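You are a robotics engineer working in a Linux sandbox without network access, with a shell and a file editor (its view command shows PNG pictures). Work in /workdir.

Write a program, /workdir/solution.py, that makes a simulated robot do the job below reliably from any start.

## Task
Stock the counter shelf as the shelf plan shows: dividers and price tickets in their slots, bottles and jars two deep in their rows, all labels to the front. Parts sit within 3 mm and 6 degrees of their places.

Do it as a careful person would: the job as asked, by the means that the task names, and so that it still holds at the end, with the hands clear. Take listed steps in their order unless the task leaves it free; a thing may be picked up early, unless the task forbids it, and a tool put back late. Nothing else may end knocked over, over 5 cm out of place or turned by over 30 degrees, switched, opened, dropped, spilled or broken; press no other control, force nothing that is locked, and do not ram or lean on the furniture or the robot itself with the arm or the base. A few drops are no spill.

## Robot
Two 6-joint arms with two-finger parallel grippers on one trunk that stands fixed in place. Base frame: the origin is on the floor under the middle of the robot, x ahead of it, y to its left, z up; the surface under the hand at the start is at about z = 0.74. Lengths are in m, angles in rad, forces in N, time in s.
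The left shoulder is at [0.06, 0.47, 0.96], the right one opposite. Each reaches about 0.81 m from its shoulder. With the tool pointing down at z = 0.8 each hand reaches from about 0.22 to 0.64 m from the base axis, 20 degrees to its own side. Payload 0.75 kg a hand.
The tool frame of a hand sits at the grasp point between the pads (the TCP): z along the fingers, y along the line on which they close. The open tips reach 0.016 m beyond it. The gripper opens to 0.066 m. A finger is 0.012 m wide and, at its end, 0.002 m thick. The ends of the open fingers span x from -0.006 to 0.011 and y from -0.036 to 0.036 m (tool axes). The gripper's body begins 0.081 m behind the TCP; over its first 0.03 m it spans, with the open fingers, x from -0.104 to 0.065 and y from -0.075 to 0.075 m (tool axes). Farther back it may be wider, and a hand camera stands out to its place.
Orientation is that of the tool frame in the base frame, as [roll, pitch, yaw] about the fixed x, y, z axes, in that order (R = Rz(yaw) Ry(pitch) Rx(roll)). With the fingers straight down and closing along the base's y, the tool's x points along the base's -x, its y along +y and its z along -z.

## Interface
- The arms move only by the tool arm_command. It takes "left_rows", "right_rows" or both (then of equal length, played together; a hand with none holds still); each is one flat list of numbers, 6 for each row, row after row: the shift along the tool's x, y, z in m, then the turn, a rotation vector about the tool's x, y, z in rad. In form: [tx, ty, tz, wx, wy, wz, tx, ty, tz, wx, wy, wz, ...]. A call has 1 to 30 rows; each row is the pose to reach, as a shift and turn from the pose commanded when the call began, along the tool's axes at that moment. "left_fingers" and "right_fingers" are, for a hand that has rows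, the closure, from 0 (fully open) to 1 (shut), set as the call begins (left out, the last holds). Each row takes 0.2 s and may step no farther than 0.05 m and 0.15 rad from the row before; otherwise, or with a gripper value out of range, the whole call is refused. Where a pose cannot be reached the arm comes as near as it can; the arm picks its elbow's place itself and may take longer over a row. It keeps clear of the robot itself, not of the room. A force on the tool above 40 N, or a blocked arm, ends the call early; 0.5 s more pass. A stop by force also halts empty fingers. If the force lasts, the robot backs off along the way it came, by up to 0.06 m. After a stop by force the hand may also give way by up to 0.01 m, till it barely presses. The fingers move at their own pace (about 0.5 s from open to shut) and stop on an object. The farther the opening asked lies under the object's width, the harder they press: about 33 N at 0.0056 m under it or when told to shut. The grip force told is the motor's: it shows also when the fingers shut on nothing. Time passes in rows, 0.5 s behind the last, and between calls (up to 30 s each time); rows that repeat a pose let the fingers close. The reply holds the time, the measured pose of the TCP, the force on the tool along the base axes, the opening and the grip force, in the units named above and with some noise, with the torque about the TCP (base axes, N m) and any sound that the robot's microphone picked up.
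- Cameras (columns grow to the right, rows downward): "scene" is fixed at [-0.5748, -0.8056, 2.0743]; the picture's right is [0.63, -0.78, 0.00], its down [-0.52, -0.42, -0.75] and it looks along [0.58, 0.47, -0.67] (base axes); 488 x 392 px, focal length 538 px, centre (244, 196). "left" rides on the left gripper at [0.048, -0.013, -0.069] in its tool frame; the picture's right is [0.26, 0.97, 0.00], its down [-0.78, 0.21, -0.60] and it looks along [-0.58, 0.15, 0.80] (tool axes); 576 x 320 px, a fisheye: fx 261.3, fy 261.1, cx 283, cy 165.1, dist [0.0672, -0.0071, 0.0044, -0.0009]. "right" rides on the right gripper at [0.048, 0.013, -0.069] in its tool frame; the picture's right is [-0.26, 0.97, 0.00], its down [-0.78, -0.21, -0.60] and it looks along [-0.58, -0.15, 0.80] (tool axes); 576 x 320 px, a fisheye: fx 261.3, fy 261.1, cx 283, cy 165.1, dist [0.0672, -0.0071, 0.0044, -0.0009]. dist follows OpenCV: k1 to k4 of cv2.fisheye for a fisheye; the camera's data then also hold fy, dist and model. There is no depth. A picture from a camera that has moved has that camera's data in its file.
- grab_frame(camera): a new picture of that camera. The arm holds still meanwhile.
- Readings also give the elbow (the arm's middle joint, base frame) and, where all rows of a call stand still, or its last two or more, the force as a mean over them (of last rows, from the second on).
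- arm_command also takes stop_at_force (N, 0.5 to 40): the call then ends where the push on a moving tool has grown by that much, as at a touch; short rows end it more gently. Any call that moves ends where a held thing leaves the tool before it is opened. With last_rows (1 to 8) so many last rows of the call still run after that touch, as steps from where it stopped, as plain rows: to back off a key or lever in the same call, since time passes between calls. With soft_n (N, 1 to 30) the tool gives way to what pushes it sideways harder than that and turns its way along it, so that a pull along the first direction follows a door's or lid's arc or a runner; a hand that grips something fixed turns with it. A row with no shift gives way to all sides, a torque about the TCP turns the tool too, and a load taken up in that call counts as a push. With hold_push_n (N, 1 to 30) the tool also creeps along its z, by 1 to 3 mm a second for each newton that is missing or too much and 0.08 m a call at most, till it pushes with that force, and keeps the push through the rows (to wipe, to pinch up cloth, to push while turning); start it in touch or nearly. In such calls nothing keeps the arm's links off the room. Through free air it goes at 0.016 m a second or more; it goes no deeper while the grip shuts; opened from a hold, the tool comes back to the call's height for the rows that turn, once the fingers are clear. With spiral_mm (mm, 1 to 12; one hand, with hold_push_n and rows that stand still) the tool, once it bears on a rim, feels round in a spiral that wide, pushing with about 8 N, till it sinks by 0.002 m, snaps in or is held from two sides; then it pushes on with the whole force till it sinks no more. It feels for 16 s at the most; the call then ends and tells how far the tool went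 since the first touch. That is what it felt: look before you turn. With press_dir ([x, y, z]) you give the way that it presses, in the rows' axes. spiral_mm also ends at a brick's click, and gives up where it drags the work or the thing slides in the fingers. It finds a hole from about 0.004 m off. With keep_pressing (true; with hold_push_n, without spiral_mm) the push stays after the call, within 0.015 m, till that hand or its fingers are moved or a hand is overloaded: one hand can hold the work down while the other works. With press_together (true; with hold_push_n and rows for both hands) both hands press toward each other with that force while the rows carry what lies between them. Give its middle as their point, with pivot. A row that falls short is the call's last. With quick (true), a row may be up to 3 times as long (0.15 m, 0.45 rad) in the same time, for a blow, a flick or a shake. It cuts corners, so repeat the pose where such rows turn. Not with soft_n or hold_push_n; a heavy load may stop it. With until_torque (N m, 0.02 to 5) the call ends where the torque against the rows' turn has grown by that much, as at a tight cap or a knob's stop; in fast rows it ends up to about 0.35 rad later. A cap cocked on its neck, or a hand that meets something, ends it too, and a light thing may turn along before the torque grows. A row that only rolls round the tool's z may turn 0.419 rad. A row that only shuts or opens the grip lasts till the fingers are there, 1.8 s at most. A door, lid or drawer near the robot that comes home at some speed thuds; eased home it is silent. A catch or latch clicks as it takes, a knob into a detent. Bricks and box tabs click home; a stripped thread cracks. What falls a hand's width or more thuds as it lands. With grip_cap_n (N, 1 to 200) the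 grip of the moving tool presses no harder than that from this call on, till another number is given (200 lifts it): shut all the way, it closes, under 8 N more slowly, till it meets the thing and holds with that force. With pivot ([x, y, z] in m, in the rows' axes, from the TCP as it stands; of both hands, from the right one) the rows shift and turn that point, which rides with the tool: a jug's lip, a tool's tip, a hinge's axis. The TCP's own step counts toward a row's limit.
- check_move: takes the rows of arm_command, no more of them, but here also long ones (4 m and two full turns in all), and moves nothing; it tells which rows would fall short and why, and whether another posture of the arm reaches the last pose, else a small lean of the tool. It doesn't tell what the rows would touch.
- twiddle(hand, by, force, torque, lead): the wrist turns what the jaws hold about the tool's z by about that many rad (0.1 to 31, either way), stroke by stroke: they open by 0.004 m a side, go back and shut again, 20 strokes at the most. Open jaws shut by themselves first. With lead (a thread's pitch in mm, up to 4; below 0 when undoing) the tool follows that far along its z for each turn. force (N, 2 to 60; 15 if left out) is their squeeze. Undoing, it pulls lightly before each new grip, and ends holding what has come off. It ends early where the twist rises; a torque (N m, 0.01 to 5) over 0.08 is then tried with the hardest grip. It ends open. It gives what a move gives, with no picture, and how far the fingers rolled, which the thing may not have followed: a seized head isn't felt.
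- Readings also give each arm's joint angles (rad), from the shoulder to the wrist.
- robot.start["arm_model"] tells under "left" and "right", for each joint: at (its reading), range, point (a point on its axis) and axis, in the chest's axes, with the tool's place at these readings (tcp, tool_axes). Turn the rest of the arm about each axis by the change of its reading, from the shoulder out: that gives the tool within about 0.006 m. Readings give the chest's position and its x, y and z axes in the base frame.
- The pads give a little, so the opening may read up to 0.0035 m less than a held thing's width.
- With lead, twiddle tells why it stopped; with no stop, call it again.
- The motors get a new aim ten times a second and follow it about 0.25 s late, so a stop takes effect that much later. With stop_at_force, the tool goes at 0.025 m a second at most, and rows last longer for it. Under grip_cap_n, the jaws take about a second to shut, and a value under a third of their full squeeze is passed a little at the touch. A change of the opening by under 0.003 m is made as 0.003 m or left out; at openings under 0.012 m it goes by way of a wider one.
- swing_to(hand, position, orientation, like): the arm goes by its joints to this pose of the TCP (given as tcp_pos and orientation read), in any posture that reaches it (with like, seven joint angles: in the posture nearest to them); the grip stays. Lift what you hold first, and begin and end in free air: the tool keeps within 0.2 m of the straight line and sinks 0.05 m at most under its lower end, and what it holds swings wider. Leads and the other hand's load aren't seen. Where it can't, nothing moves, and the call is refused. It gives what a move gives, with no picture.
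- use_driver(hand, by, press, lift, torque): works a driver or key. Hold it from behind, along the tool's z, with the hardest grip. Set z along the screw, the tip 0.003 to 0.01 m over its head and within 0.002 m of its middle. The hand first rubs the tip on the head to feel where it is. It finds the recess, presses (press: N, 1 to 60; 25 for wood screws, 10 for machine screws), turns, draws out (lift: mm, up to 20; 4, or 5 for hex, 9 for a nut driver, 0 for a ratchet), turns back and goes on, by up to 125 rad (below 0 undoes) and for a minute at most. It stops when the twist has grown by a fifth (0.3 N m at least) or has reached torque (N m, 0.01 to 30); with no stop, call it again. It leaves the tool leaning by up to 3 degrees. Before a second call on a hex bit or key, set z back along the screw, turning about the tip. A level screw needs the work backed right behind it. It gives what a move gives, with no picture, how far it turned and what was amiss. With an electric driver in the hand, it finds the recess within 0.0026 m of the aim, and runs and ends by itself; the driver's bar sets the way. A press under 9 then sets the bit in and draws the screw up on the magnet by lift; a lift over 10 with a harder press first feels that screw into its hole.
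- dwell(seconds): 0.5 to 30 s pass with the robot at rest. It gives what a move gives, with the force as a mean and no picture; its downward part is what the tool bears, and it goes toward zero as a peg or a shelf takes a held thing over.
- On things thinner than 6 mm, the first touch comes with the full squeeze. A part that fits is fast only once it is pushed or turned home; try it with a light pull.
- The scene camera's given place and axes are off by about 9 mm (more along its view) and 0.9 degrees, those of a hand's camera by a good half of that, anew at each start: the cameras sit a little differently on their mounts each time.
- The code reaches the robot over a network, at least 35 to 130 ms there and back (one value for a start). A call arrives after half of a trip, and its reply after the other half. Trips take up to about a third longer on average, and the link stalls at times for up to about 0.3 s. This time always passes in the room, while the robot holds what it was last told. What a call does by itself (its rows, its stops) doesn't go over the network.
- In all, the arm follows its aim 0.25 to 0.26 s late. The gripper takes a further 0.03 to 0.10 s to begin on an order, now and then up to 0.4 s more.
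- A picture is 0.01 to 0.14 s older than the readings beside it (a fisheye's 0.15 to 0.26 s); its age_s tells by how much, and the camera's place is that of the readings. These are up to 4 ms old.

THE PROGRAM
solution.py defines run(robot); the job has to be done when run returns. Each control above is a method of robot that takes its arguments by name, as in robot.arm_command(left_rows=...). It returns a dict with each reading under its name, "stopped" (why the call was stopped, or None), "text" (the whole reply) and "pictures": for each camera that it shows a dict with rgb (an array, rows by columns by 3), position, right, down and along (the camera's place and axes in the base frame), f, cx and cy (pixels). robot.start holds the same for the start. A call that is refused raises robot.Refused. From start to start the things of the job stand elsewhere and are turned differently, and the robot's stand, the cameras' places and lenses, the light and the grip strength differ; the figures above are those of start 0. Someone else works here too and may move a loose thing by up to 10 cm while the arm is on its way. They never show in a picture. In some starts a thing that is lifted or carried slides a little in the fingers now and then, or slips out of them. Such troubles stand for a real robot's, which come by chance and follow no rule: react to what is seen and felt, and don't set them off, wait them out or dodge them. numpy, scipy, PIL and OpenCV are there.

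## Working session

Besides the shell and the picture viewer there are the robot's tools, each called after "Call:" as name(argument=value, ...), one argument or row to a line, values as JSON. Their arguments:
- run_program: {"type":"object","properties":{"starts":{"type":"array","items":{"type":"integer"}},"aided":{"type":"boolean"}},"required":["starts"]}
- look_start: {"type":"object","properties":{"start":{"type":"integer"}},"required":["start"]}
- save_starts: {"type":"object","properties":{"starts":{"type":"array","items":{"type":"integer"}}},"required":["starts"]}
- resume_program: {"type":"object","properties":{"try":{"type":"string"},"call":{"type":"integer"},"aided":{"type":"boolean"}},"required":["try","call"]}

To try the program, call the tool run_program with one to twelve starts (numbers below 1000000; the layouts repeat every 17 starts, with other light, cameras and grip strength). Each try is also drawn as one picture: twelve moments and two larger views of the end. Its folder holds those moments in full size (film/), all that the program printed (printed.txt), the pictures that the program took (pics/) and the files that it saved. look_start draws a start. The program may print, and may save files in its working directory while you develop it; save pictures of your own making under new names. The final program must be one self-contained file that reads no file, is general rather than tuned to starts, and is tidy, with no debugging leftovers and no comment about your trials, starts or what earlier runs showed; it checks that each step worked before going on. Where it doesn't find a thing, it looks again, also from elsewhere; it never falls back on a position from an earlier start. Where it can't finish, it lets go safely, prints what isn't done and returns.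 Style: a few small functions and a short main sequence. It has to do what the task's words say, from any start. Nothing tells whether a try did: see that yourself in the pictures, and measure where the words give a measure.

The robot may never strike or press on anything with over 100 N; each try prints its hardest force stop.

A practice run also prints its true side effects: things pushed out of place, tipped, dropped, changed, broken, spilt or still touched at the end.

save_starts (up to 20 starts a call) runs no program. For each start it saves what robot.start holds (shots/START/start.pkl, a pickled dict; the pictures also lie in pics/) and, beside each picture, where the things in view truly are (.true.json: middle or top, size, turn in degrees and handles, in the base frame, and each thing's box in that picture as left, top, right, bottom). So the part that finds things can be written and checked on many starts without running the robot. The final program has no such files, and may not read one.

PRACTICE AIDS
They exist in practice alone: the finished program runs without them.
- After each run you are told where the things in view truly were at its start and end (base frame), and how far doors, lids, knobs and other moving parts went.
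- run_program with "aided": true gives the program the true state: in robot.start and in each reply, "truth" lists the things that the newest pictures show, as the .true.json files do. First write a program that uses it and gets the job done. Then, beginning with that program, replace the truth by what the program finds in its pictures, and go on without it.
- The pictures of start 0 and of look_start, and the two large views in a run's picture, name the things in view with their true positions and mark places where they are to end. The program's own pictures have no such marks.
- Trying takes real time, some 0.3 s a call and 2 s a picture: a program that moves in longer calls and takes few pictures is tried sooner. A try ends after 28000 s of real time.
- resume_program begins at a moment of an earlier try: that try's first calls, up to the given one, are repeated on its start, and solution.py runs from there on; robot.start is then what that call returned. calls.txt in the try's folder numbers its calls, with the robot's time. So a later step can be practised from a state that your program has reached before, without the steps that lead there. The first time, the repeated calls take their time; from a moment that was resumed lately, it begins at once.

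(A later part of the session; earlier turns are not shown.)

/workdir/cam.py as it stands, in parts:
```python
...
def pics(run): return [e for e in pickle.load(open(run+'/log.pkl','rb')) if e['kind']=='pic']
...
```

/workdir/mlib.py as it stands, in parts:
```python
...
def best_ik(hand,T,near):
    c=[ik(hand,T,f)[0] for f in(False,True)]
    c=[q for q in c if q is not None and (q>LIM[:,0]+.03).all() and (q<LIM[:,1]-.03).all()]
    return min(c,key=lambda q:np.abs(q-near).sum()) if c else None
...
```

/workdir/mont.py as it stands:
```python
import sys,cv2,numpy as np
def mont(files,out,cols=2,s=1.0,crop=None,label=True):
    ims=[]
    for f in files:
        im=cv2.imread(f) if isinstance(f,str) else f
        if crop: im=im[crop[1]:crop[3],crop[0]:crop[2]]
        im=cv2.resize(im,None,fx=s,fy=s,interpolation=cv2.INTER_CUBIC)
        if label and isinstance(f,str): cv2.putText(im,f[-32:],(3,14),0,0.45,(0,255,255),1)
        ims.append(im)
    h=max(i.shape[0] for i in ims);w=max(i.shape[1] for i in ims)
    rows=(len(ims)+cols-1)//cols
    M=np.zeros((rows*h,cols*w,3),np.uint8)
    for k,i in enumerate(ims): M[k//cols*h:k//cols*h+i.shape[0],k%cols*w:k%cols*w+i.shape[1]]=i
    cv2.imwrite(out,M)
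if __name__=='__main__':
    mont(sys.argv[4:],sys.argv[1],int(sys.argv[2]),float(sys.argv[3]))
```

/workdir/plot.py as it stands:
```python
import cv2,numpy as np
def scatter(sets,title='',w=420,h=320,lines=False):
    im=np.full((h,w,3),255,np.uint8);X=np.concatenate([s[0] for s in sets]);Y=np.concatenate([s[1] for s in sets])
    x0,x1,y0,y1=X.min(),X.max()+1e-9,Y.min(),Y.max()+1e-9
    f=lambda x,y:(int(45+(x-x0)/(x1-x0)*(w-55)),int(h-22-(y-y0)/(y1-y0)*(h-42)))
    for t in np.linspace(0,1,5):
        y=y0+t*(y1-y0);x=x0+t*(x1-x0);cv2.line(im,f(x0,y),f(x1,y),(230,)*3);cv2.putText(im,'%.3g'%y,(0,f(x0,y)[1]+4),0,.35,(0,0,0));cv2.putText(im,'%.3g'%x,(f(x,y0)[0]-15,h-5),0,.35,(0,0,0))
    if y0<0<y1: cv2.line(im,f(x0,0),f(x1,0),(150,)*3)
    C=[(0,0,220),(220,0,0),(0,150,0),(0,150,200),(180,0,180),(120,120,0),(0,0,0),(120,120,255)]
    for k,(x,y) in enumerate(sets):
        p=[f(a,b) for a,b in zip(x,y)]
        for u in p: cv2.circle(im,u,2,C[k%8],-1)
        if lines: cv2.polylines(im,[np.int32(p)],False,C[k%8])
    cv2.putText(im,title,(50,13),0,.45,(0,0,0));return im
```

Call:
run_program(
  starts=[0,3],
)

```text
start 0: the program ran to its end; ended at 29 s after 18 calls; force stops 0; side effects: none; picture: runs/006_start0/film.png
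truly, at the start (base frame, m): shelf divider middle [0.411, 0.341, 0.778], turned 13.0 degrees; shelf divider middle [0.42, 0.304, 0.778], turned 13.0 degrees; shelf divider middle [0.429, 0.267, 0.778], turned 13.0 degrees; shelf divider middle [0.437, 0.23, 0.778], turned 13.0 degrees; herb price ticket middle [0.378, 0.078, 0.772], turned -98.0 degrees; cheese price ticket middle [0.366, -0.004, 0.772], turned -98.0 degrees; coriander price ticket middle [0.354, -0.087, 0.772], turned -98.0 degrees; tandoori price ticket middle [0.343, -0.169, 0.772], turned -98.0 degrees; coriander sauce bottle middle [0.619, 0.32, 0.842], turned -69.0 degrees; coriander sauce bottle middle [0.6, 0.247, 0.842], turned -114.0 degrees; coriander sauce bottle middle [0.692, 0.301, 0.842], turned -154.0 degrees; coriander sauce bottle middle [0.673, 0.228, 0.842], turned -84.0 degrees; herb dip jar middle [0.382, -0.296, 0.788], turned -136.0 degrees; tandoori dip jar middle [0.359, -0.377, 0.788], turned -91.0 degrees; cheese dip jar middle [0.464, -0.319, 0.788], turned -66.0 degrees; herb dip jar middle [0.441, -0.4, 0.788], turned -101.0 degrees
truly, at the end (base frame, m): shelf divider middle [0.411, 0.341, 0.778], turned 13.0 degrees; shelf divider middle [0.42, 0.304, 0.778], turned 13.0 degrees; shelf divider middle [0.429, 0.267, 0.778], turned 13.0 degrees; shelf divider middle [0.437, 0.23, 0.778], turned 13.0 degrees; herb price ticket middle [0.378, 0.078, 0.772], turned -98.0 degrees; cheese price ticket middle [0.366, -0.004, 0.772], turned -98.0 degrees; coriander price ticket middle [0.354, -0.087, 0.772], turned -98.0 degrees; tandoori price ticket middle [0.343, -0.169, 0.772], turned -98.0 degrees; coriander sauce bottle middle [0.619, 0.32, 0.842], turned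 -69.0 degrees; coriander sauce bottle middle [0.6, 0.247, 0.842], turned -114.0 degrees; coriander sauce bottle middle [0.692, 0.301, 0.842], turned -154.0 degrees; coriander sauce bottle middle [0.673, 0.228, 0.842], turned -84.0 degrees; herb dip jar middle [0.382, -0.296, 0.788], turned -136.0 degrees; tandoori dip jar middle [0.359, -0.377, 0.788], turned -91.0 degrees; cheese dip jar middle [0.464, -0.319, 0.788], turned -66.0 degrees; herb dip jar middle [0.441, -0.4, 0.788], turned -101.0 degrees

start 3: the program ran to its end; ended at 205 s after 198 calls; force stops 0; side effects: none; picture: runs/006_start3/film.png
truly, at the start (base frame, m): shelf divider middle [0.418, 0.458, 0.778], turned 0.0 degrees; shelf divider middle [0.417, 0.42, 0.778], turned 0.0 degrees; shelf divider middle [0.417, 0.382, 0.778], turned 0.0 degrees; shelf divider middle [0.417, 0.344, 0.778], turned 0.0 degrees; herb price ticket middle [0.308, 0.169, 0.772], turned -75.0 degrees; cheese price ticket middle [0.329, 0.088, 0.772], turned -75.0 degrees; coriander price ticket middle [0.35, 0.008, 0.772], turned -75.0 degrees; tandoori price ticket middle [0.371, -0.072, 0.772], turned -75.0 degrees; coriander sauce bottle middle [0.565, 0.456, 0.842], turned -63.0 degrees; coriander sauce bottle middle [0.555, 0.381, 0.842], turned -108.0 degrees; coriander sauce bottle middle [0.64, 0.446, 0.842], turned -148.0 degrees; coriander sauce bottle middle [0.63, 0.371, 0.842], turned -78.0 degrees; herb dip jar middle [0.407, -0.211, 0.788], turned -139.0 degrees; tandoori dip jar middle [0.379, -0.29, 0.788], turned -94.0 degrees; cheese dip jar middle [0.487, -0.238, 0.788], turned -69.0 degrees; herb dip jar middle [0.459, -0.318, 0.788], turned -104.0 degrees
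truly, at the end (base frame, m): shelf divider middle [0.418, 0.458, 0.778], turned 0.0 degrees; shelf divider middle [0.417, 0.42, 0.778], turned 0.0 degrees; shelf divider middle [0.417, 0.382, 0.778], turned 0.0 degrees; shelf divider middle [0.417, 0.344, 0.778], turned 0.0 degrees; herb price ticket middle [0.308, 0.169, 0.772], turned -75.0 degrees; cheese price ticket middle [0.329, 0.088, 0.772], turned -75.0 degrees; coriander price ticket middle [0.35, 0.008, 0.772], turned -75.0 degrees; tandoori price ticket middle [0.371, -0.072, 0.772], turned -75.0 degrees; coriander sauce bottle middle [0.565, 0.456, 0.842], turned -63.0 degrees; coriander sauce bottle middle [0.555, 0.381, 0.842], turned -108.0 degrees; coriander sauce bottle middle [0.64, 0.446, 0.842], turned -148.0 degrees; coriander sauce bottle middle [0.63, 0.371, 0.842], turned -78.0 degrees; herb dip jar middle [0.407, -0.211, 0.788], turned -139.0 degrees; tandoori dip jar middle [0.379, -0.29, 0.788], turned -94.0 degrees; cheese dip jar middle [0.487, -0.238, 0.788], turned -69.0 degrees; herb dip jar middle [0.459, -0.318, 0.788], turned -104.0 degrees
```

```bash
cd /workdir; python3 - <<'E'
import sys,glob;sys.path.insert(0,'/workdir')
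from vis import *
from plot import scatter
from mont import mont
log=pickle.load(open(sorted(glob.glob('runs/*_start3'))[-1]+'/log.pkl','rb'));ims=[]
for j in range(6):
    L=[e for e in log if e.get('j')==j]
    ims.append(scatter([(np.array([e['qc'][j] for e in L])*1e3-L[-1]['qc'][j]*1e3,np.array([best_ik('left',e['T'],e['q'])[j] for e in L])*1e3-L[-1]['qc'][j]*1e3)],f'j{j}',600,400,True))
print(np.diff([e['time'] for e in L]))
mont(ims,'tmp/a.png',3,1)
P=pics(sorted(glob.glob('runs/*_start0'))[-1])
mont([(255*(e['pic']['rgb'][::-1,::-1,::-1]/255.)**.6).astype(np.uint8) for e in P],'tmp/b.png',2,1.6)
E
```

```text
[0.8 0.8 0.8 0.9 0.8 0.8 0.8 0.9 0.8 0.8 0.8 0.8 0.8 0.9 0.8 0.8 1.  0.8 0.9 0.8 0.8 0.8 0.9 0.8 0.8 0.8 0.9 0.8 0.8 3.6 3.6]
```

View /workdir/tmp/a.png

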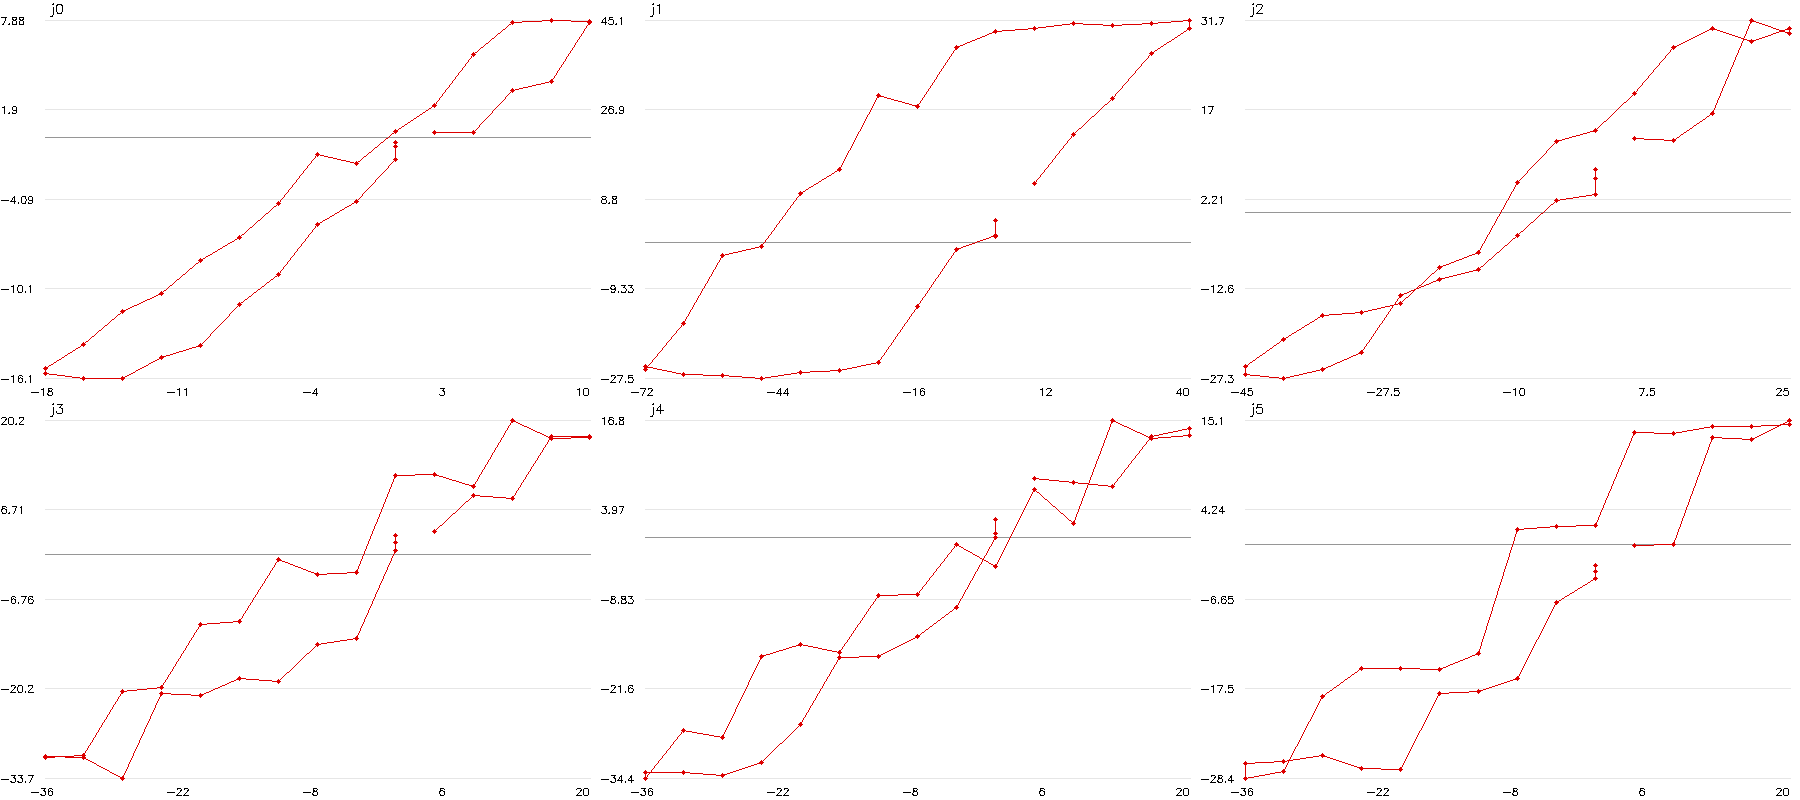

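View /workdir/tmp/b.png

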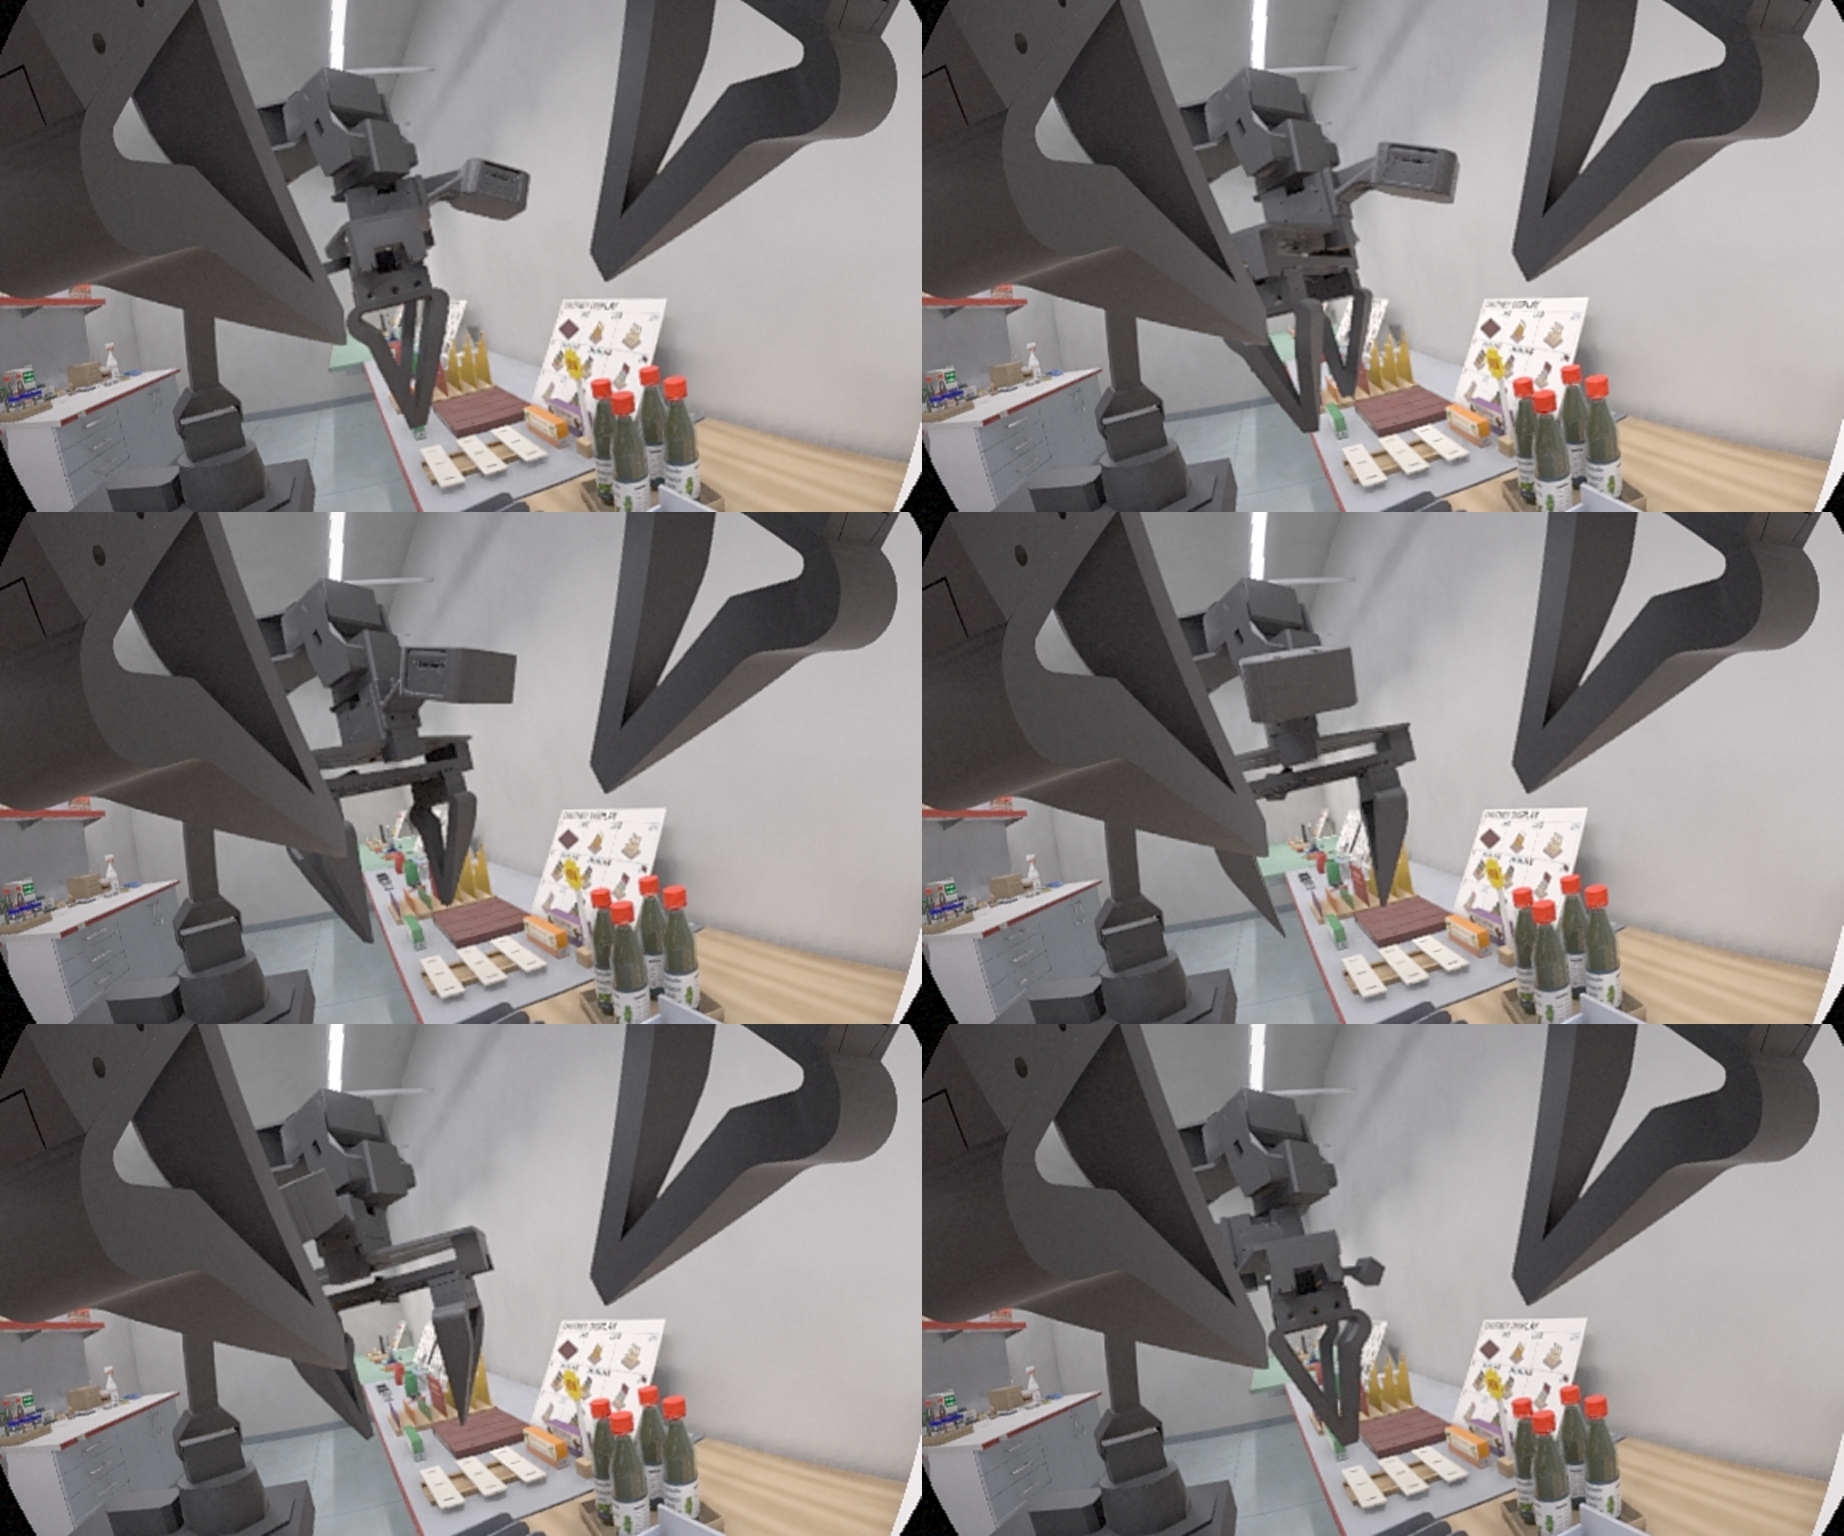

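```bash
cd /workdir && ls -la && cat mlib.py && cat cam.py
```

```text
total 80
drwxr-xr-x  7 agent agent 4096 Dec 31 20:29 .
drwxr-xr-x 22 root  root  4096 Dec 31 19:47 ..
-rw-r--r--  1 agent agent 2368 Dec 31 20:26 cam.py
-rw-r--r--  1 agent agent 1110 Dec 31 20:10 ex1.py
-rw-r--r--  1 agent agent 2633 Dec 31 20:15 ex2.py
-rw-r--r--  1 agent agent 1246 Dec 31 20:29 ex3.py
-rw-r--r--  1 agent agent 1041 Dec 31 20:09 kin.py
-rw-r--r--  1 agent agent 4044 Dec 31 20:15 mlib.py
-rw-r--r--  1 agent agent  765 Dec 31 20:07 mont.py
drwxr-xr-x  2 agent agent 4096 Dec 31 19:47 pics
-rw-r--r--  1 agent agent  948 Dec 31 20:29 plot.py
drwxr-xr-x 11 agent agent 4096 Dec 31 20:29 runs
drwxr-xr-x 19 agent agent 4096 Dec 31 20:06 shots
-rw-r--r--  1 agent agent 5290 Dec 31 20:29 solution.py
drwxr-xr-x  3 agent agent 4096 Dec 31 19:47 start0
drwxr-xr-x  2 agent agent 4096 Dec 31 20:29 tmp
-rw-r--r--  1 agent agent 6470 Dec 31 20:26 vis.py
import numpy as np, pickle, cv2
from scipy.spatial.transform import Rotation as Ro
np.set_printoptions(precision=4,suppress=True,linewidth=160)
def rot(v): return Ro.from_rotvec(v).as_matrix()
def rotvec(R): return Ro.from_matrix(R).as_rotvec()
def pose(R,p):
    T=np.eye(4);T[:3,:3]=R;T[:3,3]=p;return T
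def inv(T): return pose(T[:3,:3].T,-T[:3,:3].T@T[:3,3])
def Rz(a): return rot([0,0,a])
def Ry(a): return rot([0,a,0])
def Rx(a): return rot([a,0,0])
DOWN=np.diag([-1.,1,-1])
def aim(az,tilt,roll=0):
    "tool leaning by tilt from straight down toward azimuth az (deg)"
    return Rz(np.radians(az))@Ry(-np.radians(tilt))@DOWN@Rz(np.radians(roll))
SIDE={'left':1,'right':-1}
LIM=np.array([[-3.054,3.054],[-1.815,1.2217],[0.035,3.1067],[-3.054,3.054],[-1.8326,2.199],[-3.054,3.054]])
L1=np.hypot(.0595,.3);A1=np.arctan2(.0595,.3)
def frames(hand,q):
    s=SIDE[hand];T=pose(np.eye(3),[.06,.47*s,.96]);out=[]
    for k,(p,a) in enumerate([((0,0,0),(0,0,-s)),((0,0,0),(0,1,0)),((.0595,0,.3),(0,1,0)),((0,0,.2),(0,0,-s)),((0,0,.1),(0,1,0)),((0,0,.1048),(0,0,-s))]):
        T=T@pose(rot(np.array(a)*q[k]),p);out.append(T)
    out.append(T@pose(np.eye(3),[0,0,.095]))
    return out
def fk(hand,q): return frames(hand,q)[-1]
def ik(hand,T,flip=False):
    s=SIDE[hand];w=T[:3,3]-.1998*T[:3,2]-[.06,.47*s,.96]
    az=np.arctan2(w[1],w[0]);r=np.hypot(w[0],w[1]);d=np.hypot(r,w[2])
    if d>L1+.3: return None,L1+.3-d
    e=np.arccos((d*d-L1*L1-.09)/(2*L1*.3))
    b=np.arctan2(r,w[2])-np.arctan2(.3*np.sin(e),L1+.3*np.cos(e))
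    q2=b-A1;q3=e+A1
    M=(Rz(az)@Ry(q2+q3)).T@T[:3,:3]
    q5=np.arccos(np.clip(M[2,2],-1,1));q4=np.arctan2(M[1,2],M[0,2]);q6=np.arctan2(M[2,1],-M[2,0])
    if flip: q5=-q5;q4=q4-np.pi*np.sign(q4);q6=q6-np.pi*np.sign(q6)
    return np.array([-s*az,q2,q3,-s*q4,q5,-s*q6]),L1+.3-d
class Arm:
    def __init__(s,robot,hand,log):
        s.robot=robot;s.hand=hand;s.log=log;s.read(robot.start);s.cmd=s.T.copy()
    def read(s,r):
        h=s.hand;s.r=r
        s.T=pose(Ro.from_euler('xyz',r[h+'_orientation']).as_matrix(),r[h+'_tcp_pos'])
        s.q=np.array(r[h+'_joint angles'])[[0,1,3,4,5,6]];s.force=np.array(r[h+'_force']);s.open=r[h+'_opening']
    def go(s,T,step=.03,turn=.12,hold=1,fingers=None,**kw):
        D=inv(s.cmd)@T;v=rotvec(D[:3,:3]);n=max(1,int(np.ceil(max(np.linalg.norm(D[:3,3])/step,np.linalg.norm(v)/turn))))
        P=[s.cmd@pose(rot(v*k/n),D[:3,3]*k/n) for k in range(1,n+1)]+[T]*hold
        while P:
            rows=[]
            for p in P[:30]:
                D=inv(s.cmd)@p;rows+=list(D[:3,3])+list(rotvec(D[:3,:3]))
            a={s.hand+'_rows':[float(x) for x in rows]}
            if fingers is not None: a[s.hand+'_fingers']=float(fingers)
            r=s.robot.arm_command(**a,**kw);s.read(r);s.cmd=P[:30][-1];P=P[30:]
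            s.log.append(dict(kind='move',hand=s.hand,cmd=s.cmd,T=s.T,q=s.q,force=s.force,open=s.open,text=r['text'],stopped=r['stopped']))
            if r['stopped']: print('STOP',r['stopped']);s.cmd=s.T.copy();break
        return r
    def shot(s,tag=''):
        r=s.robot.grab_frame(camera=s.hand);p=r['pictures'][s.hand]
        s.log.append(dict(kind='pic',hand=s.hand,tag=tag,pic=p,T=s.T,q=s.q,cmd=s.cmd,open=s.open,truth=r.get('truth')))
        return p
    def err(s):
        return (s.T[:3,3]-s.cmd[:3,3])*1000,np.degrees(rotvec(s.T[:3,:3]@s.cmd[:3,:3].T))
def best_ik(hand,T,near):
    c=[ik(hand,T,f)[0] for f in(False,True)]
    c=[q for q in c if q is not None and (q>LIM[:,0]+.03).all() and (q<LIM[:,1]-.03).all()]
    return min(c,key=lambda q:np.abs(q-near).sum()) if c else None
def swing(A,T,q):
    r=A.robot.swing_to(hand=A.hand,position=[float(x) for x in T[:3,3]],orientation=[float(x) for x in Ro.from_matrix(T[:3,:3]).as_euler('xyz')],like=[float(x) for x in np.insert(q,2,0)])
    A.read(r);A.cmd=T.copy()
    A.log.append(dict(kind='swing',hand=A.hand,cmd=A.cmd,T=A.T,q=A.q,force=A.force,open=A.open,text=r['text'],stopped=r['stopped'],time=r['time']))
    if r['stopped']: print('STOP',r['stopped']);A.cmd=A.T.copy()
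    return r
import numpy as np,cv2,pickle
from mlib import *
def project(pic,P,Tc=None):
    Tc=campose(pic) if Tc is None else Tc
    X=(np.asarray(P,float)-Tc[:3,3])@Tc[:3,:3]
    if 'dist' not in pic: return np.stack([pic['f']*X[...,0]/X[...,2]+pic['cx'],pic['f']*X[...,1]/X[...,2]+pic['cy']],-1)
    r=np.hypot(X[...,0],X[...,1])+1e-12;t=np.arctan2(r,X[...,2]);k=pic['dist'];t2=t*t
    d=t*(1+t2*(k[0]+t2*(k[1]+t2*(k[2]+t2*k[3]))))/r
    return np.stack([pic['f']*X[...,0]*d+pic['cx']-.5,pic['fy']*X[...,1]*d+pic['cy']-.5],-1)
def rays(pic,uv):
    uv=np.asarray(uv,float)
    x=(uv[...,0]+.5-pic['cx'])/pic['f'];y=(uv[...,1]+.5-pic['cy'])/pic.get('fy',pic['f'])
    if 'dist' not in pic:
        v=np.stack([x,y,np.ones_like(x)],-1);return v/np.linalg.norm(v,axis=-1,keepdims=True)
    d=np.hypot(x,y)+1e-12;t=d.copy();k=pic['dist']
    for _ in range(8):
        t2=t*t;t=d/(1+t2*(k[0]+t2*(k[1]+t2*(k[2]+t2*k[3]))))
    return np.stack([x/d*np.sin(t),y/d*np.sin(t),np.cos(t)],-1)
def campose(pic):
    R=np.c_[pic['right'],pic['down'],pic['along']];u,_,v=np.linalg.svd(R)
    return pose(u@v,pic['position'])
def sample(img,uv,interp=cv2.INTER_LINEAR):
    uv=np.asarray(uv,np.float32);sh=uv.shape[:-1];uv=uv.reshape(-1,uv.shape[-2],2)
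    o=cv2.remap(img,uv[...,0],uv[...,1],interp);return o.reshape(sh+img.shape[2:])
def pics(run): return [e for e in pickle.load(open(run+'/log.pkl','rb')) if e['kind']=='pic']
def save(n,rgb): cv2.imwrite(n,np.ascontiguousarray(rgb[...,::-1]))
def pinhole(pic,uv,f,w,h,roll=180):
    z=rays(pic,np.array(uv,float));x=np.cross([0,1,0],z);x/=np.linalg.norm(x);R=np.c_[x,np.cross(z,x),z]@Rz(np.radians(roll))
    g=np.stack(np.meshgrid((np.arange(w)-w/2)/f,(np.arange(h)-h/2)/f),-1);g=np.concatenate([g,np.ones((h,w,1))],-1)@R.T
    return sample(pic['rgb'],project(pic,g,np.eye(4)),cv2.INTER_CUBIC)
def grid(rgb,s=3,crop=None):
    x0,y0,x1,y1=crop or (0,0,rgb.shape[1],rgb.shape[0])
    im=cv2.resize(np.ascontiguousarray(rgb[y0:y1,x0:x1]),None,fx=s,fy=s,interpolation=cv2.INTER_CUBIC)
    for x in range((x0+19)//20*20,x1,20):
        cv2.putText(im,str(x),(int((x-x0+.5)*s)-10,10),0,.35,(255,255,0),1)
        for y in range((y0+19)//20*20,y1,20): cv2.circle(im,(int((x-x0+.5)*s),int((y-y0+.5)*s)),1,(0,255,0),-1)
    for y in range((y0+19)//20*20,y1,20): cv2.putText(im,str(y),(0,int((y-y0+.5)*s)+3),0,.35,(255,255,0),1)
    return im
```

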